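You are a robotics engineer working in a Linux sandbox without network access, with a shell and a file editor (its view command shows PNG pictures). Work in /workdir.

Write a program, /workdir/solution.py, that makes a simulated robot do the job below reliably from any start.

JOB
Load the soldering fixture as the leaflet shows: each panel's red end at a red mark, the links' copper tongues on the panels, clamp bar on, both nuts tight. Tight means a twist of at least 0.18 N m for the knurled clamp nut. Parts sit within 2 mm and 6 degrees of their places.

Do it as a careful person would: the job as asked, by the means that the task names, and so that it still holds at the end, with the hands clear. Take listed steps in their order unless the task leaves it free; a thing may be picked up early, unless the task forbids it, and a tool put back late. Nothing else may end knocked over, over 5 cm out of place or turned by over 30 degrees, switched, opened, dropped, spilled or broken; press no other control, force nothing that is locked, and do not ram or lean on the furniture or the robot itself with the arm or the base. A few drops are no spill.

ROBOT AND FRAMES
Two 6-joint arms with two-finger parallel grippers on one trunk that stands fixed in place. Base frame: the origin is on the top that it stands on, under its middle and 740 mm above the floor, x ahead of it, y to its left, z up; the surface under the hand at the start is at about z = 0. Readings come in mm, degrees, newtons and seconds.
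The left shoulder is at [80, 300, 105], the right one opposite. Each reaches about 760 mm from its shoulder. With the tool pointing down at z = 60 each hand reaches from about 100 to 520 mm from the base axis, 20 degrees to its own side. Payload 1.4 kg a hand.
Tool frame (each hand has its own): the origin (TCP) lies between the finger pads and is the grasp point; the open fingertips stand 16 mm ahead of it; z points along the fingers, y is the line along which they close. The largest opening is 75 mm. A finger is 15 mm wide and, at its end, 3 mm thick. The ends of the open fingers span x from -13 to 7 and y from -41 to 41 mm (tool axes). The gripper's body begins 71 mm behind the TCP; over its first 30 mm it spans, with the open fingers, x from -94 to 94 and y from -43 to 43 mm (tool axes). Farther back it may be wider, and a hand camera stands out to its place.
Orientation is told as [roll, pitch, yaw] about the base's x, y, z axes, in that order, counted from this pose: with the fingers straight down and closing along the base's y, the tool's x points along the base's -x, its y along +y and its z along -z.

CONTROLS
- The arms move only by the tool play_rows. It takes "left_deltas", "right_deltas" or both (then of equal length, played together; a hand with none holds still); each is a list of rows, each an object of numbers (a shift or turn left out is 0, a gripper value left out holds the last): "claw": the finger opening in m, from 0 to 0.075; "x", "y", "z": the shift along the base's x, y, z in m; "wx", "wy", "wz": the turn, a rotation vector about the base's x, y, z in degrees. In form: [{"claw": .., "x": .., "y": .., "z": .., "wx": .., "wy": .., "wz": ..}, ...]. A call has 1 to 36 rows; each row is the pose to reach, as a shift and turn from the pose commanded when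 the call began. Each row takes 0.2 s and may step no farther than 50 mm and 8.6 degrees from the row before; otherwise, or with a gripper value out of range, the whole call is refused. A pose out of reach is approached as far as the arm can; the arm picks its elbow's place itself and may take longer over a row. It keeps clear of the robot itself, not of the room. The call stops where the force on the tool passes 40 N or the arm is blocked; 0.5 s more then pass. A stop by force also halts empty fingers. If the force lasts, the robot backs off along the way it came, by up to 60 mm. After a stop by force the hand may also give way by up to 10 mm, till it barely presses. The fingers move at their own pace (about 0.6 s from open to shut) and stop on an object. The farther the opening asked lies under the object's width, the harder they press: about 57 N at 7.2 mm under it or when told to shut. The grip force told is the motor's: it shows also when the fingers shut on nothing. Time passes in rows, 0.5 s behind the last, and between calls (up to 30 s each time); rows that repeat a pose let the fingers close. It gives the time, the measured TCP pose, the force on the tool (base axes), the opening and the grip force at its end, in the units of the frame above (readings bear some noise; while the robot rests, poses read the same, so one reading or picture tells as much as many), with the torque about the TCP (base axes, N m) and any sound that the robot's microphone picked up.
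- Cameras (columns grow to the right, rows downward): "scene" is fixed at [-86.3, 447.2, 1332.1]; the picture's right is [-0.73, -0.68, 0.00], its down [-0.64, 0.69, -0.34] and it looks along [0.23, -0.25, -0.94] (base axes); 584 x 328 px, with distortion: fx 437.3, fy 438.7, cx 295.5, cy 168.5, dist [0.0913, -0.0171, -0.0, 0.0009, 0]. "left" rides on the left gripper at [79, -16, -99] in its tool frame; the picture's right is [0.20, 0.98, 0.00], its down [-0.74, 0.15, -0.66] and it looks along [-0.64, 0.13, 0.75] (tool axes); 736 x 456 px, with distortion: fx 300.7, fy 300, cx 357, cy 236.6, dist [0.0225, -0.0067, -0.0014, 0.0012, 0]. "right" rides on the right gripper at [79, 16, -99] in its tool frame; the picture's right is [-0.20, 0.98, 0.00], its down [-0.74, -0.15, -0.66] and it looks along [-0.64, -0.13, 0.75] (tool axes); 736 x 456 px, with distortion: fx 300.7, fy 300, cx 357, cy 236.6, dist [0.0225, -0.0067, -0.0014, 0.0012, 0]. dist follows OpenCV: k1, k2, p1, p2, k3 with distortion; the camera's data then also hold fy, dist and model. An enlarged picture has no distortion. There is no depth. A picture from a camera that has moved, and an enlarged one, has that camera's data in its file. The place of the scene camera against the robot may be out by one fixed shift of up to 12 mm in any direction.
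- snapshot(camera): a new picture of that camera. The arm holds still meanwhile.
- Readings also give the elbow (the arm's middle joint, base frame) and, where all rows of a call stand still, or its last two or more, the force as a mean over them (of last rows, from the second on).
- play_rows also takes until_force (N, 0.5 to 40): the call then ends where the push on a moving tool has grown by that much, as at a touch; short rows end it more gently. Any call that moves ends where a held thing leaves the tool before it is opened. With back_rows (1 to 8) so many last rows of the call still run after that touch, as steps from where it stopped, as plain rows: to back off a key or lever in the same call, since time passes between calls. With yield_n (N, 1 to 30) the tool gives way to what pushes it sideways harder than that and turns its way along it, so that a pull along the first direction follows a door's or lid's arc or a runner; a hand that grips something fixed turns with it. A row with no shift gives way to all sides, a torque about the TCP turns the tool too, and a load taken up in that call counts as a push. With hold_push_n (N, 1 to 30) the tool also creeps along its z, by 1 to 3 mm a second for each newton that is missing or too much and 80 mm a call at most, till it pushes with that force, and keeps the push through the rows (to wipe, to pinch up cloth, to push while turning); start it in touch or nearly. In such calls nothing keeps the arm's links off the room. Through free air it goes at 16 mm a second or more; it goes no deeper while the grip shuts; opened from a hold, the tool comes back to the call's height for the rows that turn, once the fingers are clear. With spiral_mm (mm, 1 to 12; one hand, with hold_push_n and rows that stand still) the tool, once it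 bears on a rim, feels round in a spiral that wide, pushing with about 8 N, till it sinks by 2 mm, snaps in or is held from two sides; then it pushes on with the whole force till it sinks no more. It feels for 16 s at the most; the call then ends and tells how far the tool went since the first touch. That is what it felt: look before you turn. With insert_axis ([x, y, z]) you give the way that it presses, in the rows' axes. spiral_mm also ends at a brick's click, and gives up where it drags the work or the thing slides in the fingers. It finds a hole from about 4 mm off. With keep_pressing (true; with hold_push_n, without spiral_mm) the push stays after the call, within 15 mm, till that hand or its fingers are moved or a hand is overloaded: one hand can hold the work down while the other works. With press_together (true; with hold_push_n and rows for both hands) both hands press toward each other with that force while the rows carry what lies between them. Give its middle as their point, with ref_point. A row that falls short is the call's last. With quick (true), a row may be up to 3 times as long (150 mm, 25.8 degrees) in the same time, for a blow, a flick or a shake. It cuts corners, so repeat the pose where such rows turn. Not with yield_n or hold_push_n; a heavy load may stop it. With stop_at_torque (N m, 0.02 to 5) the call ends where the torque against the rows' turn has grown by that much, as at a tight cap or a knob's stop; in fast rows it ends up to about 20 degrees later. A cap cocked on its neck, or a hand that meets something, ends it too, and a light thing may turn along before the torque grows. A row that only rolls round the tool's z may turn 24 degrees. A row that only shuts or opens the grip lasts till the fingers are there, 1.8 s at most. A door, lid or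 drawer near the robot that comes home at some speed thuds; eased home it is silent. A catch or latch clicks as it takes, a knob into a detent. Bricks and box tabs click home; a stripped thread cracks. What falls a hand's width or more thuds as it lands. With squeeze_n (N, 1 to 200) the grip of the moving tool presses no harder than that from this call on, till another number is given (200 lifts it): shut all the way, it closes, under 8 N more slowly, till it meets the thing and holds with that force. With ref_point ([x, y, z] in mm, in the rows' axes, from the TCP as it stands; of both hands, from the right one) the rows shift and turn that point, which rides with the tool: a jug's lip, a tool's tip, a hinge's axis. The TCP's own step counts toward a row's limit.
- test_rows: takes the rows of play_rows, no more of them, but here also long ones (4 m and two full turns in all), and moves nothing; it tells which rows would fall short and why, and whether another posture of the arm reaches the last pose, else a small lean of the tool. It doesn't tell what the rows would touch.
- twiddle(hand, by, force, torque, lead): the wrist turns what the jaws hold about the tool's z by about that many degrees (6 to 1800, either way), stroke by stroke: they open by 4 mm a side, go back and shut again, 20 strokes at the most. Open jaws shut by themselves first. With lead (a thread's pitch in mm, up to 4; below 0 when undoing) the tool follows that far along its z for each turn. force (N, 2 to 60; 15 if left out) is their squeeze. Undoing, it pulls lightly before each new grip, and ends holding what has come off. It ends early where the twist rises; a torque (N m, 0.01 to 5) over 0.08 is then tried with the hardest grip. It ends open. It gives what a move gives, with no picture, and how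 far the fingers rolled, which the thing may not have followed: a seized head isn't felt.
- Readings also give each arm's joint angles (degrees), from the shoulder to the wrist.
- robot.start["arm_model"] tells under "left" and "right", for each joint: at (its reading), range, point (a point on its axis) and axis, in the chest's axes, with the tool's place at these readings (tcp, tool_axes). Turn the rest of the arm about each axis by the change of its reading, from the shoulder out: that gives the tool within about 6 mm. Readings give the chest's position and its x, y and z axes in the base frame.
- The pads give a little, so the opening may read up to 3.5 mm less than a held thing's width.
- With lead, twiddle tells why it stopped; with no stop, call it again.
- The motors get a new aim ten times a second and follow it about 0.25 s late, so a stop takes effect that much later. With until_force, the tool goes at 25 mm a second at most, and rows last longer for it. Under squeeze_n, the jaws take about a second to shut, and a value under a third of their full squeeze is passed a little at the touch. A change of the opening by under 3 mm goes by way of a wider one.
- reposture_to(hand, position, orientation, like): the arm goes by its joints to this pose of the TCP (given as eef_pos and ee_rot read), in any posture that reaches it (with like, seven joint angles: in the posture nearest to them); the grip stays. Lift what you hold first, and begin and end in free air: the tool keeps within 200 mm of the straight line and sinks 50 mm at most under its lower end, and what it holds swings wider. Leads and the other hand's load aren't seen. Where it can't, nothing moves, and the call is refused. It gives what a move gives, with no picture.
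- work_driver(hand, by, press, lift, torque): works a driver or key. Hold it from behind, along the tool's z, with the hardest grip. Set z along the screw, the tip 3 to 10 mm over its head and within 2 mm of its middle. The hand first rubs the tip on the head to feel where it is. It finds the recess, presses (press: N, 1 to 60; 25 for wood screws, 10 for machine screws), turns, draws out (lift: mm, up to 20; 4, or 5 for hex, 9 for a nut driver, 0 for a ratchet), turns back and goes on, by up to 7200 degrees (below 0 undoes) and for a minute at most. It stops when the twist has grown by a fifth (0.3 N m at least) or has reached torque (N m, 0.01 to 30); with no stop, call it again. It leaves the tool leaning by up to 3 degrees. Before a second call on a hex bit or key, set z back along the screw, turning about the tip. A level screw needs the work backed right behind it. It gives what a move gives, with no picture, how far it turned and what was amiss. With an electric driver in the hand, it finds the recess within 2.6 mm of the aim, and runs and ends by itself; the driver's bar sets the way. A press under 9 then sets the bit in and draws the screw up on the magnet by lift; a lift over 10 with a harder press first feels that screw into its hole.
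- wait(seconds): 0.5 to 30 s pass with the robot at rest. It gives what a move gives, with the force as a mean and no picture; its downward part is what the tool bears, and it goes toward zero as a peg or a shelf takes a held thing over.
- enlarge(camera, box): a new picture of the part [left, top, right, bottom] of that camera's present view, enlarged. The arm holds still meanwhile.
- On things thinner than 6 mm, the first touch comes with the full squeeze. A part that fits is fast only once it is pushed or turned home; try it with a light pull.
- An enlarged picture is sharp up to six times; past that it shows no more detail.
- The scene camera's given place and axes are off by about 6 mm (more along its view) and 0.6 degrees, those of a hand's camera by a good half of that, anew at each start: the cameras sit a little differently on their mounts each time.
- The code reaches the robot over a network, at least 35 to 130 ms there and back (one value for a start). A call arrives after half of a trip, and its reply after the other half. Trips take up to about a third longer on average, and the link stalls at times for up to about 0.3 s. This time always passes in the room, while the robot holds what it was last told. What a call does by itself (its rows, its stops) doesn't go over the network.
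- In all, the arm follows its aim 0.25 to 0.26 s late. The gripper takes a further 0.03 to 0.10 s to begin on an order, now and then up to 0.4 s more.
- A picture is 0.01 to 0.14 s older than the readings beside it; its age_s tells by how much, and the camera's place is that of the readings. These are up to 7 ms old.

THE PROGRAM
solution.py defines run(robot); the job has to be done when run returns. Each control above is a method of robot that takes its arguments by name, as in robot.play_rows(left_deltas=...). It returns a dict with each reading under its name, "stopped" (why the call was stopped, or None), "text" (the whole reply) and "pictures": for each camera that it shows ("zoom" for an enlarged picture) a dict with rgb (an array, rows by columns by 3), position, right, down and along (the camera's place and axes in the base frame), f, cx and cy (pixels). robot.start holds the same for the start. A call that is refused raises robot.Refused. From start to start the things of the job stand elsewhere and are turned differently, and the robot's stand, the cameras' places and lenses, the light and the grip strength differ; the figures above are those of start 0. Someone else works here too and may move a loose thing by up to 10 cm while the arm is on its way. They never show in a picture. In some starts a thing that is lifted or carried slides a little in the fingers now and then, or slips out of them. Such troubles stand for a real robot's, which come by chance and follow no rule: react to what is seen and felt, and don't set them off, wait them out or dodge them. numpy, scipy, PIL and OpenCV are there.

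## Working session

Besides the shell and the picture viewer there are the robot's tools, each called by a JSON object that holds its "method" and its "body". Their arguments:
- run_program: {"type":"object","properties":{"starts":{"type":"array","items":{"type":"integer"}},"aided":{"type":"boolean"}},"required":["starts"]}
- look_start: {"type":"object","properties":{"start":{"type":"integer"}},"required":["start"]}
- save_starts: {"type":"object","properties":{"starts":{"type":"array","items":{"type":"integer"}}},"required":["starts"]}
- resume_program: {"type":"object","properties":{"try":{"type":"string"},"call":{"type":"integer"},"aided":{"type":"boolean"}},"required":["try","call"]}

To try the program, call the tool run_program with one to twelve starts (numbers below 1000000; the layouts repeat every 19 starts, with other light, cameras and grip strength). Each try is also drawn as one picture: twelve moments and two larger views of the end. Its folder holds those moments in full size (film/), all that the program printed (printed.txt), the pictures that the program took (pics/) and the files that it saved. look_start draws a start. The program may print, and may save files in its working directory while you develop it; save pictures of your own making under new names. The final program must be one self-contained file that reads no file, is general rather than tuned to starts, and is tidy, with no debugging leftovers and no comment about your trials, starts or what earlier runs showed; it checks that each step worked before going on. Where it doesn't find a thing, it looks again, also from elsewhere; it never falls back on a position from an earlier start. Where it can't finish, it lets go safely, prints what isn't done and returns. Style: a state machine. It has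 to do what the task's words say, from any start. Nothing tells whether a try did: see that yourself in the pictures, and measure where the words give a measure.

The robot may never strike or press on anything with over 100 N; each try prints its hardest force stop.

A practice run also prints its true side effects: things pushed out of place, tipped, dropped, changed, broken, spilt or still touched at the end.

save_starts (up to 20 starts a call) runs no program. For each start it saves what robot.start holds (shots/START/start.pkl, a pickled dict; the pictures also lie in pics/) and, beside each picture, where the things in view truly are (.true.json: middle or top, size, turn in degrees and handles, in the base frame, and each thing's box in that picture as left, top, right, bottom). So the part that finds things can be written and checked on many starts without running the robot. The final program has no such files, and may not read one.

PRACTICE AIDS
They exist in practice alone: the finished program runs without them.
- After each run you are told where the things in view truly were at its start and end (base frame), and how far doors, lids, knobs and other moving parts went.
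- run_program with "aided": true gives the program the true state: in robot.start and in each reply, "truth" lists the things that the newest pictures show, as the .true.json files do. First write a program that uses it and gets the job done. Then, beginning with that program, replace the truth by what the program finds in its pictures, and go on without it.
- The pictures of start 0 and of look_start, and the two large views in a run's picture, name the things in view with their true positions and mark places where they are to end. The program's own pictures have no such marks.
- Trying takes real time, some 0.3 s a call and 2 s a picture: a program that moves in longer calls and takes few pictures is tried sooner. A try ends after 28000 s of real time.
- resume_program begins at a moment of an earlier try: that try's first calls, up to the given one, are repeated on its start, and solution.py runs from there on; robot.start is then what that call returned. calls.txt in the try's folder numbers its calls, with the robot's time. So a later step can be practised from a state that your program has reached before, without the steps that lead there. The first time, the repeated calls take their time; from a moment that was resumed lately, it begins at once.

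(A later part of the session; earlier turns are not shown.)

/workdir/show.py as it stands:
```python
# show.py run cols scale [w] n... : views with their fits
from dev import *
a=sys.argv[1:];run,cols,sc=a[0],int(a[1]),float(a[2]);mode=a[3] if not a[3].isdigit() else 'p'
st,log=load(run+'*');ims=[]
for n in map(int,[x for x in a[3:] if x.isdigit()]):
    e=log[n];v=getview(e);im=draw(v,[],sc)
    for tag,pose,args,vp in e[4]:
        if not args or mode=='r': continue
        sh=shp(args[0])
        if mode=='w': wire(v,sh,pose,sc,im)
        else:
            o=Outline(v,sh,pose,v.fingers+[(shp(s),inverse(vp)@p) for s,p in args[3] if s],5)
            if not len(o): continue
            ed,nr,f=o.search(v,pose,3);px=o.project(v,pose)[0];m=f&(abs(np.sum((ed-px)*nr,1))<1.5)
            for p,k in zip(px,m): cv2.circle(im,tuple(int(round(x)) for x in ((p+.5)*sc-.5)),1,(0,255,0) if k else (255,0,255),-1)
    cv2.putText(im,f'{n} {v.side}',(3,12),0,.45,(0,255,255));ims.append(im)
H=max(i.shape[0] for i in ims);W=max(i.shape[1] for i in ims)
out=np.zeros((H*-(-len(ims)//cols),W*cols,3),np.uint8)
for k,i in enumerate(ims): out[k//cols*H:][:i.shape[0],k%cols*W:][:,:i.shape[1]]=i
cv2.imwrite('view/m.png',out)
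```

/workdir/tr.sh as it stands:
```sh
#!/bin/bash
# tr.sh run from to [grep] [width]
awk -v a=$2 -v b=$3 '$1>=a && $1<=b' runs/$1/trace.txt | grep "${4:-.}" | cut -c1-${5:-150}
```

```bash
cd /workdir && cat src/i_job.py
```

```text
# ----------------------------------------------------------------------------------------------
# The job, as a state machine. Each state is a method that returns the next state.
# ----------------------------------------------------------------------------------------------

MOST_SETBACKS = 10       # for one place
THREAD_START = 6.0       # how far over its seat a nut sits when it is put on
THREAD_PITCH = 1.0
NEAR_SEAT = 1.0          # a nut that seems to be this far over its seat may already bear on the bar
TIGHT_READING = 0.33     # N m: the twist asked for, the wrist's own friction and a margin
ROCKING_PUSH = 18.0      # N: keeps the tray down while a jammed link is rocked
ROCKING_TORQUE = 1.1     # N m: keeps the levering fingertip under the force that is allowed


class State(enum.Enum):
    FIT_CAMERAS = enum.auto()
    FIND_FIXTURE = enum.auto()
    CALIBRATE_ARMS = enum.auto()
    SURVEY = enum.auto()
    CHOOSE = enum.auto()
    SEARCH = enum.auto()
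    APPROACH = enum.auto()
    SHOVE = enum.auto()
    STAND_UP = enum.auto()
    LOOSEN = enum.auto()
    GRASP = enum.auto()
    CARRY = enum.auto()
    SET_DOWN = enum.auto()
    SEAT = enum.auto()
    TIGHTEN = enum.auto()
    VERIFY = enum.auto()
    INSPECT = enum.auto()
    RECOVER = enum.auto()
    FINISH = enum.auto()
    DONE = enum.auto()


class Job:
    def __init__(self, robot):
        self.bench = Bench()
        readings = dict(robot.start)
        self.arms = [Arm(robot, side, readings, self.bench.calibration) for side in ("left", "right")]
        self.place, self.plan = self.bench.places[0], None
        self.held = None     # the pose of the part in the hand, in the tool's frame
        self.state, self.failed_state = State.FIT_CAMERAS, None
        self.last_seen = None     # where a part was when it went missing

    def run(self):
        while self.state is not State.DONE:
            trace("STATE", self, self.state)
            try:
                self.state = getattr(self, self.state.name.lower())()
            except Setback as setback:
                print(f"Setback with the {self.place.name}: {setback}.")
                self.place.setbacks += 1
                if self.state is not State.RECOVER:
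                    self.failed_state = self.state
                self.state = State.RECOVER if self.place.setbacks <= MOST_SETBACKS + 2 else State.FINISH

    @property
    def arm(self):
        """The arm at work."""
        return self.arms[0]

    @property
    def kind(self):
        return self.place.kind

    def use(self, arm):
        """Makes this the arm at work, with the other one out of its way."""
        if arm is not self.arm:
            self.arms.reverse()
        self.arms[1].park()

    def look_from(self, arm, pose):
        self.use(arm)
        arm.travel(pose, ROAMING_HEIGHT, FULL_OPENING)
        return arm.look()

    # Getting to know the robot and the bench.

    def fit_cameras(self):
        for arm in self.arms:
            for swing, roll in ((25, -90), (50, -45), (75, -90), (40, 0), (0, -90)):
                arm.travel(arm.lookout(swing, roll=roll), ROAMING_HEIGHT, FULL_OPENING)
                if arm.fit_mount(arm.look()):
                    break
            trace("mount", arm.side, swing, difference(arm.mount, arm.given_mount))
        return State.FIND_FIXTURE

    def find_fixture(self):
        for radius, swing, arm in itertools.product((240, 310), (-10, -40, 20, -60, 45), self.arms):
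            view = self.look_from(arm, arm.lookout(swing, radius))
            fit = find_fixture(view, angle_doubt=4.0)
            trace("find", view, fit)
            if fit:
                self.bench.calibration.begin(fit.world, self.arms)
                return State.CALIBRATE_ARMS
        print("The fixture was not found.")
        return State.FINISH

    def calibrate_arms(self):
        points = apply(self.bench.fixture, list(itertools.product((-55, 0, 55), range(-170, 171, 34), [PLATE_TOP])))
        for arm in list(self.arms):
            sightings = 0
            for pose in itertools.islice(lookouts(arm, points), 7):
                view = self.look_from(arm, pose)
                fit = find_fixture(view, 2.0 if sightings else 4.0, near=self.bench.fixture)
                trace("calibrate", view, fit)
                if fit:
                    self.bench.calibration.add(arm, inverse(arm.mount @ fit.pose))
                    view.pose = arm.pose @ arm.mount
                    self.bench.scan(view)
                    sightings += 1
                if sightings == 3:
                    break
        return State.SURVEY

    def look_for(self, kinds, middle, reach, looks):
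        for arm, pose in itertools.islice(search_round(self.arms, self.arm, middle, reach), looks):
            if not any(self.bench.lacks(kind) for kind in kinds):
                break
            self.bench.scan(self.look_from(arm, pose))

    def survey(self):
        self.look_for(KINDS, place_of(self.bench.fixture), reach=450, looks=12)
        return State.CHOOSE

    # Fetching a part.

    def choose(self):
        self.place = next((place for place in self.bench.places if not place.filled), self.place)
        if self.place.filled or self.place.setbacks > MOST_SETBACKS:
            return State.FINISH
        if self.place.screwing_arm:
            return State.TIGHTEN
        if self.bench.lacks(self.kind) and self.last_seen is not None or not self.bench.loose(self.kind):
            return State.SEARCH
        self.plan = choose_plan(self.bench, self.arms, self.place)
        trace("plan", self.place.name, self.plan)
        if not self.plan:
            self.bench.parts = [part for part in self.bench.parts if part.kind is not self.kind]
            self.place.setbacks += 2
            raise Setback(f"no {self.kind.name} is within reach")
        return State.APPROACH

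    def search(self):
        middle, reach = (place_of(self.bench.fixture), 450) if self.last_seen is None else (self.last_seen, 110)
        self.look_for([self.kind], middle, reach, looks=14)
        self.last_seen = None
        if not self.bench.loose(self.kind):
            print(f"A {self.kind.name} was not found.")
            self.place.setbacks += 4
        return State.CHOOSE

    def lose_part(self, near):
        self.arm.failed_poses.append(self.plan.part.pose @ self.plan.grasp)
        self.bench.forget(self.plan.part)
        self.last_seen, self.plan = near * (1, 1, 0), None

    def approach(self):
        self.use(self.plan.arm)
        part, before = self.plan.part, place_of(self.plan.part.pose)
        part.merit = 0.0
        view = self.look_from(self.arm, at_height(part.pose @ self.plan.grasp, ROAMING_HEIGHT))
        gaps = {seen: length(place_of(seen.pose) - before) for seen in self.bench.scan(view) if seen.kind is self.kind}
        if min(gaps.values(), default=math.inf) > (150 if self.kind is BARS else 45):
            self.lose_part(before)
            raise Setback("the part is not where it was")
        part = min(gaps, key=gaps.get)
        self.arm.set_opening(self.kind.opening)
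        plan = plan_for(self.bench, self.arms, part, self.place, takers=[self.arm])
        trace("approach", place_of(part.pose) - before, plan)
        if not plan:
            raise Setback("the part lies otherwise than it seemed to")
        self.plan = plan
        if self.kind.has_fallen(part.pose):
            return State.STAND_UP
        if self.kind is BARS and part.pose[2, 3] < 9 and crowding(self.bench, part, part.pose @ plan.grasp) > 20:
            return State.SHOVE
        return State.LOOSEN if part.jammed else State.GRASP

    def shove(self):
        """The bar lies so close to something that no finger fits between: moves it on the table."""
        bar = self.plan.part
        plan = shove_plan(self.bench, self.arms, bar)
        trace("shove", plan, plan and plan.grasp)
        if not plan:
            raise Setback("there is no room for the fingers beside the bar")
        arm, way, self.plan, bar.merit = plan.arm, inverse(bar.pose) @ plan.goal, plan, 0.0
        opening = BARS.opening if abs(plan.grasp[0, 3]) < BARS.radius else 0
        self.bench.scan(self.look_from(arm, at_height(bar.pose @ plan.grasp, ROAMING_HEIGHT)))
        arm.move(shift(z=BARS.height + 5) @ bar.pose @ plan.grasp, opening)
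        arm.settle(level(bar.pose, 0) @ plan.grasp, 1.5)
        arm.set_opening(0, squeeze_n=BARS.squeeze)
        bar.pose = level(bar.pose, 0) @ way
        arm.settle(bar.pose @ plan.grasp, 6)
        trace("shoved", difference(bar.pose @ plan.grasp, arm.pose), arm.force, arm.opening)
        arm.set_opening(opening)
        arm.move(shift(z=BARS.height + 10) @ arm.pose)
        self.place.setbacks += 1
        return State.CHOOSE

    def straddle(self, opening):
        """Brings the fingers down on both sides of a fallen part, which may be almost as long as they are apart."""
        arm, part, grasp = self.arm, self.plan.part, self.plan.grasp
        arm.travel(shift(z=26) @ part.pose @ grasp, ROAMING_HEIGHT, opening)
        for attempt in range(12):
            self.see_under_hand(part, tilt_doubt=5)
            grip = part.pose @ grasp
            trace("straddle", apply(inverse(grip), place_of(arm.pose)))
            if abs(apply(inverse(grip), place_of(arm.pose))[1]) < 0.6 + 0.1 * attempt + (FULL_OPENING - opening) / 10:
                arm.settle(grip, 1.5)
                trace("  down", difference(arm.pose, grip), arm.force)
                if arm.pose[2, 3] < grip[2, 3] + 4:
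                    return
            arm.move(shift(z=21) @ grip, pace=6)
        raise Setback("the fingers do not get round the fallen part")

    def stand_up(self):
        """Takes a fallen part at both ends of the axis that it has tipped about, and turns it back."""
        arm, plan = self.arm, self.plan
        width = 2 * self.kind.shape.corners[:, 0].max()
        opening = min(width + 16, FULL_OPENING)
        self.straddle(opening)
        arm.set_opening(0, squeeze_n=self.kind.squeeze)
        trace("closed", arm.opening)
        if abs(arm.opening - width) > 4:
            raise Setback("the fingers did not close on the fallen part")
        arm.travel(shift(z=10) @ plan.goal @ plan.grasp, ROAMING_HEIGHT + 5)
        arm.touch_down(plan.goal @ plan.grasp)
        trace("stood", difference(arm.pose, plan.goal @ plan.grasp), arm.force)
        arm.set_opening(opening)
        arm.move(shift(z=30) @ arm.pose, pace=10)
        plan.part.pose, plan.part.merit, plan.part.rim = plan.goal, 0.0, ()
        self.place.setbacks += 0.5
        return State.CHOOSE

    def hover(self):
        """Goes to just over the part and finds it anew from there."""
        kind, part = self.kind, self.plan.part
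        over = part.pose @ self.plan.grasp @ shift(z=kind.tip_height - kind.height - 7)
        self.arm.travel(over, ROAMING_HEIGHT, kind.opening)
        return self.see_under_hand(part, tilt_doubt=kind.doubt_of(part.pose)[3] / 2)

    def see_under_hand(self, part, tilt_doubt):
        view, kind = self.arm.look(place_of(part.pose)), part.kind
        fit = locate(view, kind.shape, kind.either_way(part.pose), (4, 4, 3, tilt_doubt, tilt_doubt, 3), span=10)
        trace("pregrasp", view, fit, part.pose)
        if not good(fit, 0.6) or abs(difference(fit.world, part.pose)[5]) > 20:
            raise Setback("the part does not lie under the hand as it seemed to")
        if kind is BARS and length(difference(fit.world, part.pose) * (1, 1, 0, 0, 0, 2)) > 4:
            raise Setback("the bar has moved, and its ends are not seen from here")
        part.pose = fit.world
        return view

    def rock(self, way, wander):
        """Grips a link, levers it over a fingertip that rests on the tray, and back. Gives the torque that it took.

        wander: how it has moved with the tray so far; it is drawn back before the fingers open.
        """
        arm, torques = self.arm, []
        arm.settle(wander @ way[0], 2.0)
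        with arm.pressing(ROCKING_PUSH) as press_to:
            press_to(wander @ way[0])
            arm.set_opening(0, squeeze_n=200)
            if not -4.5 < arm.opening - LINKS.width < 7:
                raise Setback("the fingers did not close on the link")
            for pose in way[1:]:
                press_to(pose)
                torques.append(abs(arm.tip_torque @ pose[:3, 0]))
                if torques[-1] > ROCKING_TORQUE:
                    break
            trace("rocked", np.array(torques) * 10, arm.force, difference(pose, arm.pose)[:3])
            for pose in way[:len(torques):2][::-1]:
                press_to(pose)
            trace("  back", arm.tip_torque @ pose[:3, 0], arm.force, difference(pose, arm.pose)[:3])
        arm.settle(moved(arm.pose, difference(way[0], arm.pose) * (1, 1, 0, 0, 0, 1)), 2.0)
        arm.set_opening(LINKS.width + 12)
        return max(torques)

    def draw_outward(self, part):
        """Draws a jammed link, and the tray with it, just far enough from the arm's base to be rocked."""
        arm, grip = self.arm, part.pose @ self.plan.grasp
        outward = unit(arm.extent(grip)[0] - arm.linkage.base[:2])
        needed = next((mm for mm in range(0, 24, 2) if rocking_ways(arm, shift(*mm * outward) @ part.pose)), 24)
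        part.pose = shift(*(needed + 6) * outward) @ part.pose
        arm.settle(grip, 1.5)
        arm.set_opening(0, squeeze_n=LINKS.squeeze)
        arm.settle(part.pose @ self.plan.grasp, 2.0)
        arm.set_opening(LINKS.opening)

    def loosen(self):
        """A link that lies across the tray's rim may be jammed on it: rocks it until it gives easily."""
        arm, part, easy_strokes = self.arm, self.plan.part, 0
        self.hover()
        if not rocking_ways(arm, part.pose):
            self.draw_outward(part)
        origin = level(part.pose, 0)
        for way in itertools.islice(itertools.cycle(rocking_ways(arm, origin)), 40):
            torque = self.rock(way, level(part.pose, 0) @ inverse(origin))
            self.see_under_hand(part, tilt_doubt=8)
            easy_strokes = easy_strokes + 1 if torque < 0.4 * ROCKING_TORQUE else 0
            if easy_strokes == 2:
                arm.move(shift(z=LINKS.height + 7) @ arm.pose)
                return State.GRASP
        raise Setback("the link is jammed on the tray's rim")

    def grasp(self):
        arm, kind, part, grasp = self.arm, self.kind, self.plan.part, self.plan.grasp
        before = self.hover()
        goal = part.pose @ grasp
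        if length(apply(inverse(goal), place_of(arm.pose))[:2]) > 3:
            arm.settle(goal @ shift(z=kind.tip_height - kind.height - 5), 2.0)
        arm.settle(goal, 1.2)
        if lies_flat(kind, part.pose):
            arm.move(shift(z=-3) @ goal)
        trace("at grasp", difference(goal, arm.pose), arm.force)
        arm.set_opening(0, squeeze_n=kind.squeeze)
        trace("closed", arm.opening, difference(goal, arm.pose), arm.force, arm.readings[arm.side + "_finger_force"])
< truncated lines 320-332 >
... State.CARRY

    def holding(self):
        return self.held is not None and -4.5 < self.arm.opening - self.kind.width < 2

    def carry(self):
        top = max(CARRY_HEIGHT, self.bench.assembly.corners[:, 2].max() + 9)
        goal = shift(z=self.kind.entry + 8 if self.plan.direct else 12) @ self.plan.goal
        self.arm.travel(goal @ inverse(self.held), top + inverse(self.held)[2, 3])
        return State.SEAT if self.plan.direct else State.SET_DOWN

    def see_held(self, view, others=()):
        """Finds how the part sits in the fingers; gives its pose in the base frame."""
        if not self.holding():
            raise Setback("the part has left the fingers")
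        tool, shape = self.arm.pose, self.kind.shape
        doubt = (3, 3, 3, 2.5, 2.5, 2) if self.kind is NUTS else (4, 0.6, 2.5, 0.8, 3, 0.7)
        fit = locate(view, shape, [tool @ self.held], doubt, others, span=5)
        if not good(fit, 0.85):
            pivots = [tool @ shift(z=10) @ turn(y=angle) @ shift(z=drop - 10) @ self.held
                      for angle in (-24, -12, 0, 12, 24) for drop in (0, 5)]
            fits = [fit, locate(view, shape, pivots, 2 * np.array(doubt), others, span=12.5, finalists=5)]
            fit = max(filter(None, fits), key=lambda fit: fit.merit, default=None)
        trace("held", view, fit, tool @ self.held)
        if not good(fit, 0.6, 18):
            raise Setback("the part is not seen in the fingers")
        self.held = inverse(tool) @ fit.world
        return fit.world

    def let_go(self):
        """Opens the fingers a little and lifts them clear of the part."""
        self.arm.set_opening(min(max(self.arm.opening, self.kind.width) + 10, FULL_OPENING))
        self.held = None
        rise = min(self.kind.height - self.kind.tip_height + 12, ROAMING_HEIGHT - self.arm.pose[2, 3])
        if rise > 0:
            self.arm.move(shift(z=rise) @ self.arm.pose, pace=12)

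    def set_down(self):
        arm, part = self.arm, self.plan.part
        if self.failed_state is not State.SET_DOWN:
            self.see_held(arm.look(place_of(arm.pose @ self.held)))
        goal = self.plan.goal @ inverse(self.held)
        goal = shift(z=max(0.0, -apply(goal, (0, 0, FINGER_TIP))[2])) @ goal
        arm.move(shift(z=3) @ goal, pace=6)
        arm.touch_down(goal)
        trace("set down", difference(goal, arm.pose), arm.force)
        self.let_go()
        part.pose, part.merit, part.rim, self.failed_state = self.plan.goal, 0.0, (), None
        self.place.setbacks += 0.5
        return State.CHOOSE

    # Putting a part in its place.

    def near_stud(self):
        """The top of the stud that is nearer to the resting arm."""
        return min(apply(self.bench.fixture, [(0, y, STUD_TOP) for y in (-STUD_Y, STUD_Y)]),
                   key=lambda stud: length(stud - self.arms[1].linkage.base))

    def see_bar_end(self, bar):
        """The hand that holds the bar sees neither hole, so the other one corrects its pose on the fixture."""
        helper, bench = self.arms[1], self.bench
        view = helper.look(0.8 * self.near_stud() + 0.2 * place_of(bench.fixture), zoom=2.2)
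        hand = finger_shape(BARS.width), self.arm.pose
        fixture = bench.sight_fixture(helper, view, [hand, (BAR, bench.fixture @ bar)], learn=False)
        fit = locate(view, BAR, [fixture @ bar @ shift(x) for x in range(-21, 22, 3)], (10, 0.4, 0.8, 0.5, 0.5, 0.15),
                     [hand, (bench.assembly, fixture)], finalists=5)
        trace("bar end", view, fit, fixture @ bar, fit and fit.spread)
        if not good(fit, 0.45, 20) or fit.spread[0] > 1.5:
            raise Setback("the bar's end is not seen")
        return inverse(fixture) @ fit.world

    def gauge(self, second_look=True):
        """Looks at the held part and the fixture together; gives the poses of both."""
        arm, bench = self.arm, self.bench
        if second_look:
            with contextlib.suppress(Setback):
                return self.gauge(second_look=False)
        view = arm.look(place_of(arm.pose @ self.held))
        fixture = bench.sight_fixture(arm, view, [(self.kind.shape, arm.pose @ self.held)])
        part = self.see_held(view, [(bench.assembly, fixture)])
        if self.kind is BARS:
            part = fixture @ self.see_bar_end(inverse(fixture) @ part)
            self.held = inverse(arm.pose) @ part
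        return fixture, part

    def aim_part(self, fixture, part, height):
        """Moves the held part to this height over its place."""
        self.arm.move(shift(z=height) @ self.place.home(fixture, part) @ inverse(self.held), pace=4)

    def lower(self, fixture, part):
        """Lowers a lined-up part, feeling for the way in; tells whether it went home, else lifts it again."""
        kind, place = self.kind, self.place
        bottom = THREAD_START if kind is NUTS else 0.0
        aim = height = place.error(fixture, part)[2]
        for _ in range(6):
            entered = height + kind.span * math.radians(abs(place.error(fixture, part)[4])) < kind.entry - 3.5
            deeper = min(aim - 2, bottom - 1.5 if entered else max(kind.entry - 8, bottom - 1.5))
            self.aim_part(fixture, part, height + deeper - aim)
            aim, (fixture, part) = deeper, self.gauge()
            height = place.error(fixture, part)[2]
            trace("push", place.error(fixture, part), aim, self.arm.force)
            if height - bottom < (kind.drop if height - aim > 4.5 else 0.8):
                if place.holds(fixture, shift(z=-height) @ part):
                    return True
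            if height - aim > 9 or place.offset(fixture, part) > (3 if entered else 2 * kind.tolerance):
                break
        self.aim_part(fixture, part, height + kind.entry + 4 - aim)
        return False

    def post_helper(self):
        """Brings the resting hand to where it sees the bar's end; after a setback, to another such pose."""
        helper, stud = self.arms[1], self.near_stud()
        bar_end = stud + list(itertools.product((-12, 0, 12), (-18, 0, 18), (0, 15)))
        poses = list(lookouts(helper, stud + box(-40, 40, -50, 50, -30, 0), avoid=self.arm))[:6]
        poses = sorted(poses, key=lambda pose: not in_sight(helper, pose, bar_end).all())[:3]
        helper.travel(poses[int(self.place.setbacks) % len(poses)], ROAMING_HEIGHT, FULL_OPENING)

    def seat(self):
        """Lines the part up just over its guides, then lowers it; if it catches, starts over."""
        kind = self.kind
        if kind is BARS:
            self.post_helper()
        for attempt in range(20):
            fixture, part = self.gauge()
            height, offset = self.place.error(fixture, part)[2], self.place.offset(fixture, part)
            trace("seat", self.place.error(fixture, part), offset, self.arm.force)
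            if offset > kind.tolerance + 0.04 * attempt or height > kind.entry + 4.5:
                self.aim_part(fixture, part, kind.entry + (2.5 if offset < 6 else 8))
            elif self.lower(fixture, part):
                return State.TIGHTEN if kind is NUTS else State.VERIFY
        raise Setback("the part does not go into its place")

    def nut_height(self, expected):
        """Looks at the nut on its stud; gives the pose of its seat and how far over it the nut is."""
        bench = self.bench
        nut = self.place.pose @ shift(z=expected)
        view = self.arm.look(place_of(bench.fixture @ nut))
        fixture = bench.sight_fixture(self.arm, view, [(NUT, bench.fixture @ nut)])
        fit = locate(view, NUT, [fixture @ nut], (0.2, 0.2, 4, 0.5, 0.5, 1), [(bench.assembly, fixture)])
        trace("nut", view, fit, fixture @ self.place.pose)
        if not good(fit, 0.6, 18) or length(self.place.error(fixture, fit.world)[:2]) > 1:
            self.place.screwing_arm, self.last_seen = None, place_of(fixture @ nut)
            raise Setback("the nut is not on its stud")
        return shift(*place_of(fixture @ self.place.pose)), self.place.error(fixture, fit.world)[2]

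    def turn_nut(self, axis, step, rows):
        """Turns the gripped nut clockwise, following its thread; tells whether the hand is still centred on it."""
        arm = self.arm
        start = inverse(axis) @ arm.pose
        poses = [axis @ turn(z=-angle) @ shift(z=-THREAD_PITCH * angle / 360) @ start
                 for angle in step * np.arange(1, rows + 1)]
        arm.follow(list(itertools.takewhile(arm.can_reach, poses)))
        trace("turned", rows, difference(inverse(axis) @ arm.pose @ TOOL_DOWN, np.eye(4)), arm.force, arm.twist, arm.opening)
        return length(difference(arm.pose, axis)[:2]) < 4.5

    def stroke(self, seat, height, squeeze):
        """Turns the nut briskly while it is well over the bar, then step by step. Tells whether it is tight."""
        arm = self.arm
        arm.swivel(seat, stroke_start(arm, seat @ shift(z=height)), NUTS.opening)
        arm.set_opening(0, squeeze_n=squeeze)
        if abs(arm.opening - NUTS.width) > 4:
            raise Setback("the fingers missed the nut")
        free_rows = int(np.clip((height - NEAR_SEAT) / THREAD_PITCH * 360 / STROKE_STEP, 0, STROKE_ROWS))
        centred = self.turn_nut(seat, STROKE_STEP, free_rows)
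        for _ in range(STROKE_ROWS - free_rows):
            if centred and arm.twist < TIGHT_READING:
                centred = self.turn_nut(seat, STROKE_STEP / 3, 2)
        tight = arm.twist >= TIGHT_READING
        arm.set_opening(NUTS.opening)
        return tight

    def tighten(self):
        """Turns the nut down until it bears on the bar and feels tight in two grips running."""
        place, height, proofs = self.place, THREAD_START, 0
        if self.held is None:
            self.use(place.screwing_arm)
            over = stroke_start(self.arm, self.bench.fixture @ place.pose @ shift(z=THREAD_START + 12))
            self.arm.travel(over, ROAMING_HEIGHT, NUTS.opening)
            height = THREAD_START / 2
        else:
            self.turn_nut(shift(*place_of(self.arm.pose @ self.held)), 8, 12)
            self.arm.set_opening(NUTS.opening)
            self.bench.forget(self.plan.part)
            self.held, self.plan, place.screwing_arm = None, None, self.arm
        for stroke in range(32):
            if stroke < 2 or stroke % 4 == 0 or height < NEAR_SEAT + 0.5:
                seat, height = self.nut_height(height)
            if stroke == 4 and height > THREAD_START - 0.4:
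                place.screwing_arm = None
                raise Setback("the nut does not take the thread")
            proofs = proofs + 1 if self.stroke(seat, height, squeeze=max(35, 2 * stroke)) else 0
            if proofs == 2:
                return State.VERIFY
            height = max(height - THREAD_PITCH * STROKE_STEP * STROKE_ROWS / 360, 0.0)
        raise Setback("the nut does not get tight")

    def verify(self):
        """Lets go and looks at the part from close by; where that view is unclear, an inspection decides."""
        arm, bench, place = self.arm, self.bench, self.place
        self.let_go()
        view = arm.look(place_of(bench.fixture @ place.pose))
        fixture = bench.sight_fixture(arm, view, [(self.kind.shape, bench.fixture @ place.pose)])
        doubt = (1.5, 1.5, 3, 3, 3, 3) if self.kind is PANELS else (0.4, 0.4, 3, 0.7, 1, 1)
        fit = locate(view, self.kind.shape, [fixture @ place.pose], doubt, [(bench.assembly, fixture)])
        trace("verify", view, fit, fixture @ place.pose)
        certain = good(fit, 0.65, 18) and place.holds(fixture, fit.world)
        if good(fit, 0.9) and not place.holds(fixture, fit.world, slack=1.0):
            raise Setback("the part did not stay in its place")
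        place.filled, place.play = True, inverse(fixture @ place.pose) @ fit.world if certain else shift()
        if self.plan:
            bench.forget(self.plan.part)
        self.plan = None
        bench.update_assembly()
        return State.CHOOSE if certain and (bench.open_places(self.kind) or self.kind is BARS) else State.INSPECT

    def inspect(self):
        """After each sort of part: is everything that was put in still there?"""
        bench = self.bench
        unchecked = [place for place in bench.places if place.filled and not bench.pinned(place)]
        for attempt in range(6):
            points = apply(bench.fixture, np.vstack([apply(place.pose, box(-25, 25, -15, 15, 0, 10))
                                                     for place in unchecked]))
            arm = min(self.arms, key=lambda arm: length(points.mean(axis=0) - arm.linkage.base))
            view = self.look_from(arm, list(lookouts(arm, points))[max(attempt - 1, 0)])
            fixture = bench.sight_fixture(arm, view)
            unchecked = [place for place in unchecked if not bench.shows_filled(view, fixture, place)]
            trace("unchecked", [place.name for place in unchecked])
            if not unchecked:
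                return State.CHOOSE
        for place in unchecked:
            print(f"The {place.name} is no longer in its place.")
            place.filled, place.setbacks = False, place.setbacks + 3
            self.last_seen = place_of(bench.fixture @ place.pose)
        bench.update_assembly()
        return State.CHOOSE

    # When a step has not worked, and the end.

    def recover(self):
        arm, bench = self.arm, self.bench
        if self.failed_state in (State.FIT_CAMERAS, State.FIND_FIXTURE, State.CALIBRATE_ARMS):
            return self.failed_state
        fetching = self.failed_state in (State.APPROACH, State.SHOVE, State.STAND_UP, State.LOOSEN, State.GRASP)
        if self.plan and fetching:
            arm.failed_poses.append(self.plan.part.pose @ self.plan.grasp)
        if self.holding():
            arm.failed_poses.append(self.plan.goal @ self.plan.grasp)
            part = self.plan.part
            origin, part.pose = part.pose, arm.pose @ self.held
            self.plan = (relay_plan(bench, self.arms, part, self.place, [(arm, inverse(self.held), 0.0)])
                         or dataclasses.replace(self.plan, goal=origin, direct=False))
            part.pose = origin
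            self.use(arm)
            return State.CARRY
        if self.plan and not fetching:
            self.lose_part(place_of(arm.pose))
        self.let_go()
        bench.scan(self.look_from(arm, at_height(arm.pose, ROAMING_HEIGHT)))
        return State.CHOOSE

    def finish(self):
        with contextlib.suppress(Setback):
            if self.holding():
                self.arm.touch_down(at_height(self.arm.pose, FINGER_TIP))
            self.let_go()
        for arm in self.arms:
            with contextlib.suppress(Setback):
                arm.park()
        missing = [place.name for place in self.bench.places if not place.filled]
        print("Not done: " + ", ".join(missing) + "." if missing else "The fixture is loaded and both nuts are tight.")
        return State.DONE


def run(robot):
    Job(robot).run()
```

```bash
cd /workdir && ./tr.sh 069_start101 280 400 "" 170 | grep -v "held v\|fixture v" | head -70
```

```text
304 plan link between panels 1 and 2 left (173.2 -207.4 4.1 y94.5 t0.9)->(301.7 294.0 12.0 y90.1 t0.0) lean14 True c17
304 STATE APPROACH
306   seen link v305 (229.4 -206.0 7.2 y94.7 t1.1) sh0.99 n135 m129
306   seen link v305 (175.3 -210.9 7.0 y94.6 t1.5) sh0.99 n100 m97
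306   seen link v305 (176.9 -118.1 10.7 y-89.9 t0.2) sh0.95 n40 m36
306   seen nut v305 (283.1 -136.4 5.8 y0.6 t0.7) sh1.00 n38 m37
308 approach [ 2.1 -3.4 2.8] left (175.3 -210.9 7.0 y94.6 t1.5)->(301.7 294.0 12.0 y90.1 t0.0) lean14 True c19
308 STATE GRASP
310 pregrasp v309 (177.3 -210.3 6.9 y94.8 t1.1) sh1.00 n105 m105 d[ 0.4 -2.1 0. -0.5 -0. 0.2]
314 at grasp [-0.3 0.5 5.4 -0.1 -0.1 0.1] [ 0.9 -4.1 0.9]
315 closed 11.60 [-0. 0.5 5. -0.1 0.1 0.2] [0. 0.5 0.1] 38.00
317 follows 18 106 2647
317 STATE CARRY
320 STATE SEAT
321 calib left [ 0.1 -0. 0.3 0.4 -0.8 -0.3] [262.2 206.9 0. ] [ 0.3 0.5 0.6 4.3 -0.2 -3. 0.4 -0. 21.7 -3.9 -5.5 0.3 -0.9]
321 seat [-2.9 0.8 27.8 -0.5 0.6 -0.3] 3.06 [0.8 0.4 2.2]
323 seat [ 0.7 -0.8 16.2 -0.2 0.5 -0.3] 1.15 [-0.8 -1. 0.4]
325 seat [ 1.2 0.3 15.9 0. 0.3 0.1] 1.27 [-4.4 -0.7 -2. ]
327 seat [ 0. 0.3 15.9 0.1 0. 0.1] 0.37 [ 1.8 0.7 -0.7]
329 push [-0.4 -0.1 7.9 -0.4 -0.1 0.1] 6.00 [-1.2 -0.7 1.3]
331 push [-0.4 -0.1 7.9 -0.2 -0.1 0.2] -1.50 [-3.4 0.4 7.9]
333 seat [-0.7 1.3 15.7 0.8 0. 0. ] 1.49 [-0.7 -0.3 -1.5]
335 seat [-0.7 0.8 16.6 0.4 0. -0.5] 1.22 [ 3.5 -0.2 -0.1]
337 seat [ 1.1 -0.6 18.5 -0.3 0.1 -0.1] 1.26 [ 2.9 -0.7 0.6]
339 seat [ 1.2 -0.3 17.5 -0.3 -0. 0.5] 1.35 [-0.9 0.2 -1.6]
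341 seat [ 0.4 -0.6 16.9 -0.4 -0.2 0.1] 0.71 [-0.6 -0.7 0. ]
343 push [-0.5 -0.4 7.8 -0.1 -0.1 -0. ] 6.00 [-1.1 2.5 4.1]
345 push [-0.4 -0.4 7.8 -0.1 -0.4 -0. ] -1.50 [-0.1 1.5 10.7]
347 seat [-0.3 2. 14.3 0.8 0.2 -0.5] 2.18 [ 0.1 -1.2 -1.4]
349 seat [-0.2 0.9 16.9 0.2 0.2 -0.2] 0.96 [ 0.6 0.7 -0.1]
351 push [ 0.9 -3.2 10.8 -0.6 0.2 0.3] 6.00 [-0.4 0.4 0.8]
353 seat [-0.2 3. 17.6 0.3 -0. 0.4] 3.09 [-0.5 0.2 -1.1]
355 seat [-0.1 2.2 18. 0.2 -0. 0.2] 2.24 [-0.4 0.7 -1.5]
357 seat [-0.6 -0.5 17.4 -0.1 0. -0. ] 0.79 [-1.5 1.6 0.8]
359 push [-0.6 -3.4 10.4 -0.5 -0.1 -0.1] 6.00 [1.3 0.6 4.6]
361 seat [-0.6 1.2 14.7 0.8 0. -0.5] 1.52 [-0.4 -0.4 -1.7]
363 seat [ 0.3 0.3 17.2 0. 0.1 -0.3] 0.53 [ 1.1 -0.5 -1. ]
365 push [ 0.4 -0.3 9.8 -0.6 -0.1 0.2] 6.00 [-1.6 0.3 -0.3]
367 push [-0.5 -0.3 8. -0.4 0.1 0.2] -1.50 [-0.6 -0.7 6.1]
369 seat [ 0.3 -0.1 18.1 0.4 0.1 0.2] 0.35 [-0.7 -0.2 -1.8]
371 push [ 0. 0.1 10. 0.2 -0. 0.2] 6.00 [ 0.1 0.7 -0.4]
373 push [-0.5 -0.2 7.8 0.1 0.1 0.1] -1.50 [-0.1 0.2 7. ]
375 seat [-0.5 1.6 17.6 0.2 0.2 -0.3] 1.76 [ 0. -0.1 -0.8]
377 seat [ 0.1 0.8 18. 0.1 0. -0.4] 0.88 [-0.2 0.5 -0.9]
379 push [ 0.9 -2.2 10.5 -0.6 -0.3 -0.2] 6.00 [-0.8 0.3 3.5]
381 seat [ 0.6 1.4 16.1 0.6 -0.2 0.4] 1.62 [ 0.5 0.2 -1.4]
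383 push [ 0.3 -1.3 10.3 -0.3 -0.2 0.1] 6.00 [ 0.4 -0.1 1.1]
385 push [-0.4 -0.6 7.9 -0.3 -0. 0.2] -1.50 [1.1 0.6 8. ]
386 PRINT Setback with the link between panels 1 and 2: the part does not go into its place.
386 STATE RECOVER
386 STATE CARRY
389 STATE SET_DOWN
393 set down [-0.7 0. 1. 0.2 0.4 -0.1] [-1.9 -1. 5.6]
395 STATE CHOOSE
```

```bash
cd /workdir && ./tr.sh 069_start101 325 332 "" 170 | head; ./tr.sh 069_start101 395 450 "" 170 | grep -v "held v\|fixture v\|seen" | head -30; python3 show.py 069_start101 2 1.0 p 330 384
```

```text
325 fixture v324 (261.5 205.7 -0.0 y-0.1 t0.2) sh0.95 n395 m357 d[-0.6 -1.2 -0. -0. 0.2 -0.2]
325 held v324 (301.2 293.9 27.7 y90.0 t0.4) sh0.98 n63 m61 d[ 0. -0. 0. -0. -0. 0.]
325 seat [ 1.2 0.3 15.9 0. 0.3 0.1] 1.27 [-4.4 -0.7 -2. ]
327 fixture v326 (261.7 206.3 0.1 y-0.1 t0.2) sh0.96 n400 m366 d[-0.5 -0.6 0.1 -0. 0.1 -0.1]
327 held v326 (301.2 293.3 27.9 y90.0 t0.2) sh0.98 n64 m62 d[ 0. -0. 0. 0. -0. 0.]
327 seat [ 0. 0.3 15.9 0.1 0. 0.1] 0.37 [ 1.8 0.7 -0.7]
329 fixture v328 (261.8 206.3 0.0 y-0.0 t0.2) sh0.96 n392 m358 d[-0.4 -0.6 0. -0. 0.2 -0.1]
329 held v328 (301.7 292.9 19.8 y90.0 t0.3) sh0.98 n63 m61 d[ 0. -0. 0. 0. -0.1 0. ]
329 push [-0.4 -0.1 7.9 -0.4 -0.1 0.1] 6.00 [-1.2 -0.7 1.3]
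331 fixture v330 (262.0 206.7 -0.9 y0.0 t0.2) sh0.96 n393 m359 d[-0.2 -0.2 -0.9 -0. 0.2 -0. ]
395 STATE CHOOSE
439 plan link between panels 1 and 2 left (178.4 -116.1 5.9 y-89.9 t0.5)->(301.8 293.9 12.0 y90.0 t0.0) lean0 True c3
439 STATE APPROACH
449 approach [-1. -2. 1.4] left (177.4 -118.1 7.3 y-90.2 t2.3)->(301.8 293.9 12.0 y90.0 t0.0) lean0 True c5
449 STATE GRASP
```

View /workdir/view/m.png

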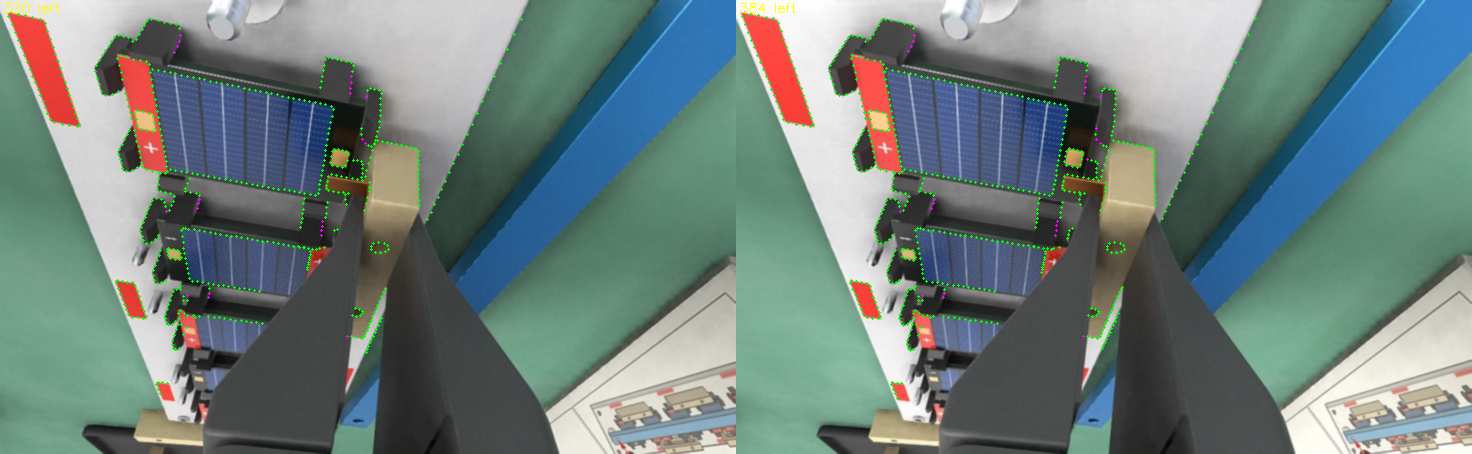

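```bash
cd /workdir && cat src/h_plan.py | sed -n 1,190p; cat src/c_things.py
```

```text
# ----------------------------------------------------------------------------------------------
# Planning: where to look from, which hand takes which part how, and where it puts it down.
# ----------------------------------------------------------------------------------------------

CARRY_HEIGHT = STUD_TOP + 11       # of a carried part's underside
STEEPEST_LEAN = 22.0               # of a hand that goes along with a part which lies aslant
TURNING_LEAN = 37.0                # either way, of a hand that stands a fallen part up
STROKE_STEP, STROKE_ROWS = 12, 14  # of the hand as it turns a nut
ROCKING_ANGLE = 24                 # of a link that is jammed on the tray's rim
TRAY_FLOOR = 4.0
RELAY_COST = 30.0
IMPOSSIBLE = 1e4


@dataclasses.dataclass(eq=False)
class Plan:
    arm: Arm
    part: Part
    grasp: np.ndarray    # the tool's pose in the part's frame
    goal: np.ndarray     # the part's pose at the end, in the base frame
    direct: bool         # whether the goal is the part's place, rather than a spot on the table
    cost: float


def in_sight(arm, pose, points):
    """How large these points' surroundings would show in the hand's camera; 0 where hidden."""
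    seen = apply(inverse(pose @ arm.mount), points)
    hidden = np.isfinite(finger_shape(FULL_OPENING).cast(inverse(arm.mount), seen)[0])
    return (arm.lens.inside(arm.lens.project(seen), 35) & ~hidden) * 300 / np.linalg.norm(seen, axis=1)


def lookout_settings(arm):
    settings = itertools.product(range(-75, 91, 15), (200, 260, 320), range(-90, 91, 45))
    return [np.array(setting) for setting in settings
            if arm.margin(arm.lookout(*setting)) > 3 and arm.room(arm.lookout(*setting)) > 30]


def lookouts(arm, points, avoid=None):
    """Poses with a good view of the points, the best first, each unlike the ones before it.

    avoid: the other arm, if it is not parked.
    """
    def apart(pose):
        return np.linalg.norm(arm.extent(pose)[:, None] - avoid.extent(avoid.pose), axis=2).min() > 170

    settings = [setting for setting in lookout_settings(arm) if avoid is None or apart(arm.lookout(*setting))]
    settings.sort(key=lambda setting: -in_sight(arm, arm.lookout(*setting), points).sum())
    while settings:
        best = settings[0]
        yield arm.lookout(*best)
        settings = [setting for setting in settings if length((setting - best) / (30, 100, 70)) > 1]


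def search_round(arms, arm, middle, reach):
    """(arm, pose) after (arm, pose) that together cover the table, beginning round a point of it."""
    cells = TABLE_CELLS[6:46:3, ::3].reshape(-1, 3)
    interest = 1 / (1 + (np.linalg.norm(cells - middle, axis=1) / reach) ** 4)
    options = [(other, other.lookout(*setting)) for other in arms for setting in lookout_settings(other)]
    cover = np.array([np.clip(3 * in_sight(*option, cells) - 2, 0, 0.85) for option in options])
    while True:
        best = np.argmax(cover @ interest * [1.0 if other is arm else 0.6 for other, _ in options])
        yield options[best]
        arm, interest, cover[best] = options[best][0], interest * (1 - cover[best]), 0


def strain(arm, part_pose, grasp):
    """How awkward it is to hold a part so and to lift it: 0 if easy, IMPOSSIBLE if it can't be done."""
    tool = part_pose @ grasp
    lifted = shift(z=max(CARRY_HEIGHT - part_pose[2, 3], ROAMING_HEIGHT - tool[2, 3])) @ tool
    margin, room = min(arm.margin(tool) - 2, arm.margin(lifted)), arm.room(tool)
    if margin < 1 or room < 0:
        return IMPOSSIBLE
    failures = sum(length(difference(tool, pose)) < 12 for pose in arm.failed_poses)
    cramp = max(0.0, 30 - room, CLEAR_OF_TRUNK - tool[0, 3])
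    return max(0.0, 8 - margin) + cramp / 6 + overhang(tool) / 3 + 15 * failures


def lies_flat(kind, pose):
    """Whether this is a panel with no room under its edges, so that the fingertips have to touch the table."""
    return kind is PANELS and pose[2, 3] < 8


def grasps(kind, pose):
    """The ways to hold a part that lies so, as (grasp, cost). A leaning hand reaches farther."""
    tip = 0.0 if lies_flat(kind, pose) else kind.tip_height
    yaws = range(0, 360, 15) if kind is NUTS else (0, 180)
    leans = (0,) if lies_flat(kind, pose) else kind.leans
    rightings = (max(0.0, tilt_of(pose) - STEEPEST_LEAN), tilt_of(pose)) if tilt_of(pose) > 10 else (0.0,)
    for righting, yaw, lean, aside in itertools.product(rightings, yaws, leans, kind.asides):
        tips = shift(aside, 0, tip + abs(lean) / 12) @ turn(*righting * unit(np.cross(UP, pose[2, :3]))) @ turn(z=yaw)
        grasp = tips @ shift(-max(lean, 0) / 4.5) @ turn(y=lean) @ shift(x=-1.5, z=FINGER_TIP) @ TOOL_DOWN
        skew = max(abs((pose @ grasp)[2, 1]), abs(grasp[2, 1]))
        yield grasp, (abs(lean) + righting) / 2 + abs(aside) / 2.5 + 250 * max(0.0, skew - 0.12)


def crowding(bench, part, tool):
    """The cost of what stands where the open fingers come down to take a part."""
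    sweep = np.linspace(part.kind.width / 2 + 2, part.kind.opening / 2 + 4, 4)
    points = apply(tool, [(x, side * y, z) for side in (-1, 1) for y in sweep
                          for x, z in ((6, 16), (0, 16), (-6, 16), (6, 6), (-14, 6), (-24, -4))])
    return 3 * max(0.0, 4 - bench.clearance(points, but=part)) ** 1.5


def ways_to_take(bench, arms, part):
    """(arm, grasp, cost) for each way to pick a part up. The first arm is the one at work."""
    for (grasp, cost), arm in itertools.product(grasps(part.kind, part.pose), arms):
        cost += strain(arm, part.pose, grasp) + (0 if arm is arms[0] else 2)
        if cost < IMPOSSIBLE and not arm.meets_body(part.pose @ grasp, part.kind.opening):
            yield arm, grasp, cost + crowding(bench, part, part.pose @ grasp)


def direct_plans(bench, part, place, ways):
    goals = [bench.fixture @ place.pose @ turn(z=twin) for twin in place.kind.twins]
    if place.kind is BARS:
        goals = [place.home(bench.fixture, part.pose)]
    if place.kind is NUTS:
        ways = [way for way in ways if tilt_of(way[1] @ TOOL_DOWN) < 5]
    for (arm, grasp, cost), goal in itertools.product(ways, goals):
        cost += strain(arm, goal, grasp) + length((place_of(goal) - arm.linkage.base)[:2]) / 200
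        if place.kind is NUTS and cost < IMPOSSIBLE:
            cost += (abs(arm.angles_for(goal @ grasp)[5]) / 30 + length(place_of(goal) - arm.linkage.base) / 100
                     + min(strain(arm, goal @ turn(z=yaw), grasp) for yaw in (-85, 85)))
        if cost < IMPOSSIBLE:
            yield Plan(arm, part, grasp, goal, True, cost)


def cheapest(plans):
    return min(plans, key=lambda plan: plan.cost, default=None)


def relay_plan(bench, arms, part, place, ways):
    """A move to a free spot of the table from which one of the hands can bring the part home."""
    kind, home = part.kind, bench.fixture @ place.pose
    on_table = list(grasps(kind, np.eye(4)))[::6 * len(kind.leans) if kind is NUTS else 1]
    finishes = [cheapest(direct_plans(bench, part, place, [(arm, *grasp)])) for arm in arms for grasp in on_table]
    finishes = [finish for finish in finishes if finish]
    if kind is NUTS:
        easiest_of_arm = {way[0]: way for way in sorted(ways, key=lambda way: -way[2])}
        ways = list(easiest_of_arm.values())
    yaws = [yaw_of(place.home(bench.fixture, part.pose))] if kind is BARS else range(0, 360, 30)

    def detour(spot):
        return (length(spot - place_of(part.pose)) + length(spot - place_of(home))) / 100

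    best = None
    for spot in sorted(bench.free_spots(min(kind.radius, 36) + 12, but=part), key=detour):
        if best and best.cost < detour(spot) + 4:
            break
        for goal in (shift(*spot) @ turn(z=yaw) for yaw in yaws):
            first = cheapest(Plan(arm, part, grasp, goal, False, cost + strain(arm, goal, grasp))
                             for arm, grasp, cost in ways)
            if first and first.cost < IMPOSSIBLE and finishes and (kind is not BARS or bench.has_room(part, goal)):
                first.cost += detour(spot) + min(last.cost + strain(last.arm, goal, last.grasp) for last in finishes)
                if first.cost < (best.cost if best else IMPOSSIBLE):
                    best = best if first.arm.meets_body(goal @ first.grasp, kind.opening) else first
    return best


def tipping_frames(kind, pose):
    """Frames in a fallen part's middle, with z up and y an axis about which it turns back upright."""
    axes = [np.cross(pose[:3, 2], UP)]
    if kind is LINKS:
        axes = [pose[:3, 0] * math.copysign(1, axes[0] @ pose[:3, 0])]
    elif tilt_of(pose) > 160:
        axes = [turn(z=yaw)[:3, 0] for yaw in range(0, 360, 45)]
    for axis in map(unit, axes):
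        across = unit(np.cross(axis, UP))
        attitude = rotation_vector(np.column_stack([across, axis, np.cross(across, axis)]))
        yield shift(*apply(pose, kind.middle)) @ turn(*attitude)


def standing_plan(bench, arms, part):
    """A move that turns a fallen part toward upright; failing that, one to a spot where that can be done."""
    corners, lean = part.kind.shape.corners, min(tilt_of(part.pose) / 2, TURNING_LEAN)
    depth = np.clip(apply(part.pose, part.kind.middle)[2] - apply(part.pose, corners)[:, 2].min() - 4, 1.5, 5)
    spots = sorted((spot for spot in bench.free_spots(50, but=part) if spot[0] > CLEAR_OF_TRUNK + 20),
                   key=lambda spot: length(spot - place_of(part.pose)))
    turnings = (False,) if bench.on_fixture(part.pose) else (True, False)

    def is_easy(arm, pose, grasp):
        return strain(arm, pose, grasp) < 8 and bench.clearance(apply(pose @ grasp, HAND_OUTLINE), part) > 2

    for turning, arm, frame, flip in itertools.product(turnings, arms, tipping_frames(part.kind, part.pose), (0, 180)):
        lying = inverse(frame) @ part.pose
        leaning, upright = (inverse(lying) @ turn(y=-angle) @ turn(z=flip) @ shift(z=FINGER_TIP - depth) @ TOOL_DOWN
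                            for angle in (lean, 0))
        grasp, lying = (leaning, turn(y=2 * lean) @ lying) if turning else (upright, lying)
        if is_easy(arm, part.pose, grasp) if turning else strain(arm, part.pose, grasp) < IMPOSSIBLE:
            for spot, yaw in itertools.product(spots, range(0, 360, 30)):
                goal = shift(*spot - UP * apply(lying, corners)[:, 2].min()) @ turn(z=yaw) @ lying
# ----------------------------------------------------------------------------------------------
# The things of the job. Each frame has its origin in the middle of the underside, with z up.
# ----------------------------------------------------------------------------------------------

PLATE_TOP, PAD_TOP, COLLAR_TOP, GUIDE_TOP, STUD_TOP = 12.0, 20.0, 24.5, 26.0, 43.0
BAR_SEAT = PAD_TOP + 3
NUT_SEAT = BAR_SEAT + 12
NEST_Y = (116.0, 58.0, 0.0, -58.0, -116.0)
MARK_SIDE = (-1, 1, -1, 1, -1)
MARKS = np.array([(53.5 * side, y, PLATE_TOP) for side, y in zip(MARK_SIDE, NEST_Y)])
PIN_X, STUD_Y = 39.7, 158.0


def fixture_solids(covered=()):
    """covered: the y of the nests whose pad lies in a panel's shadow."""
    solids = [(box(-66, 66, -184, 184, -1, 0), MAT), (box(-59.8, 59.8, -177.7, 177.7, 0, PLATE_TOP), PLATE)]
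    guide = ((0, PLATE_TOP), (3.5, PLATE_TOP), (0, 23.3), (1.8, GUIDE_TOP), (3.5, GUIDE_TOP))
    for (mark_x, y, _) in MARKS:
        solids.append((box(mark_x - 4, mark_x + 4, y - 16, y + 16, PLATE_TOP, PLATE_TOP + 0.05), RED))
        solids.append((box(-24.7, 24.7, y - 11.75, y + 11.75, PLATE_TOP, PAD_TOP - 0.3),
                       SHADED if y in covered else DARK))
        for a, b in itertools.product((-1, 1), repeat=2):
            beside = [(21 * a + w, y + b * (18.5 + u), z) for w in (-3.5, 3.5) for u, z in guide]
            at_end = [(a * (29.5 + u), y + 12.5 * b + w, z) for w in (-3.5, 3.5) for u, z in guide]
            solids += [(np.array(beside), DARK), (np.array(at_end), DARK)]
    for y in (-STUD_Y, STUD_Y):
        solids.append((cylinder(0, y, 9, PLATE_TOP, COLLAR_TOP, 12), STEEL))
        solids.append((cylinder(0, y, 3, COLLAR_TOP, STUD_TOP, 8), STEEL))
    return solids


def hole(x, radius, z):
    return cylinder(x, 0, radius, z, z + 0.02, 10), HOLE


@functools.lru_cache(maxsize=64)
def finger_shape(opening):
    """Both fingers in the tool's frame, from sections of z, front x, back x, inner y, outer y."""
    sections = ((16, 4.7, -4.1, 0, 2.15), (14.5, 6.6, -6.3, 0, 2.4), (4, 5.9, -16.2, 0, 4.85),
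                (-10, 5.8, -29.3, 0.9, 7.3), (-26, 5.6, -43.8, 1.9, 14.1), (-40, 5.6, -60.7, 3.9, 20))
    solids = [(box(-75, 5, -60, 60, -90, -62), PALM)]
    for side in (-1, 1):
        rings = [[(x, side * (opening / 2 + y), z) for x in (front, back) for y in (inner, outer)]
                 for z, front, back, inner, outer in sections]
        solids += [(np.array(lower + upper), FINGER) for lower, upper in zip(rings, rings[1:])]
        solids.append((box(-90, 7, side * opening / 2, side * (opening / 2 + 32), -75, -40), PALM))
    return Shape(solids)


HAND_OUTLINE = np.array([(x, y, z) for y in (-60, -40, -20, 0, 20, 40, 60) for z in range(6, -100, -10)
                         for x in ((7, z - 20) if z > -45 else (94 if z < -70 else 7, max(z - 20, -94)))])
FIXTURE = Shape(fixture_solids())
PANEL = Shape([(box(-28.65, 28.65, -17.85, 17.85, -0.1, 3), DARK), (box(21.8, 28.65, -17.85, 17.85, 3, 3.02), RED),
               (box(-21.45, 21.8, -15.95, 15.95, 3, 3.02), CELL),
               (box(23.1, 27.55, -2.9, 2.9, 3, 3.04), COPPER), (box(-27.55, -23.1, -2.9, 2.9, 3, 3.04), COPPER)])
LINK = Shape([(box(-35.6, 35.6, -6, 6, 0, 22), WOOD), hole(-18, 2.4, 22), hole(18, 2.4, 22),
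              (box(-31.2, 31.2, 6, 7, 11, 15.8), STRIP),
              (box(26.4, 31.4, 6, 16.8, 11.5, 12.3), COPPER), (box(-31.4, -26.4, 6, 16.8, 11.5, 12.3), COPPER)])
BAR_HOLES = [hole(-STUD_Y, 3.9, 12), hole(STUD_Y, 3.9, 12)]
BAR = Shape([(box(-171.8, 171.8, -9.9, 9.9, 2.2, 12), BLUE), *BAR_HOLES])
# Seen from nearly straight above, the bar's glossy sides mirror their surroundings, and only its top is blue.
BAR_FROM_ABOVE = Shape([(np.vstack([box(-171.8, 171.8, -9.9, 9.9, 11.9, 12),
                                    box(-171.8, 171.8, -8, 8, 2.2, 3)]), BLUE), *BAR_HOLES])
NUT = Shape([(np.vstack([cylinder(0, 0, 13.7, 5.9, 14.1), cylinder(0, 0, 12.95, 6, 15)]), RED),
             (cylinder(0, 0, 6.5, 0, 6, 12), BRASS), hole(0, 3.25, 15), hole(0, 3, -0.02)])
```

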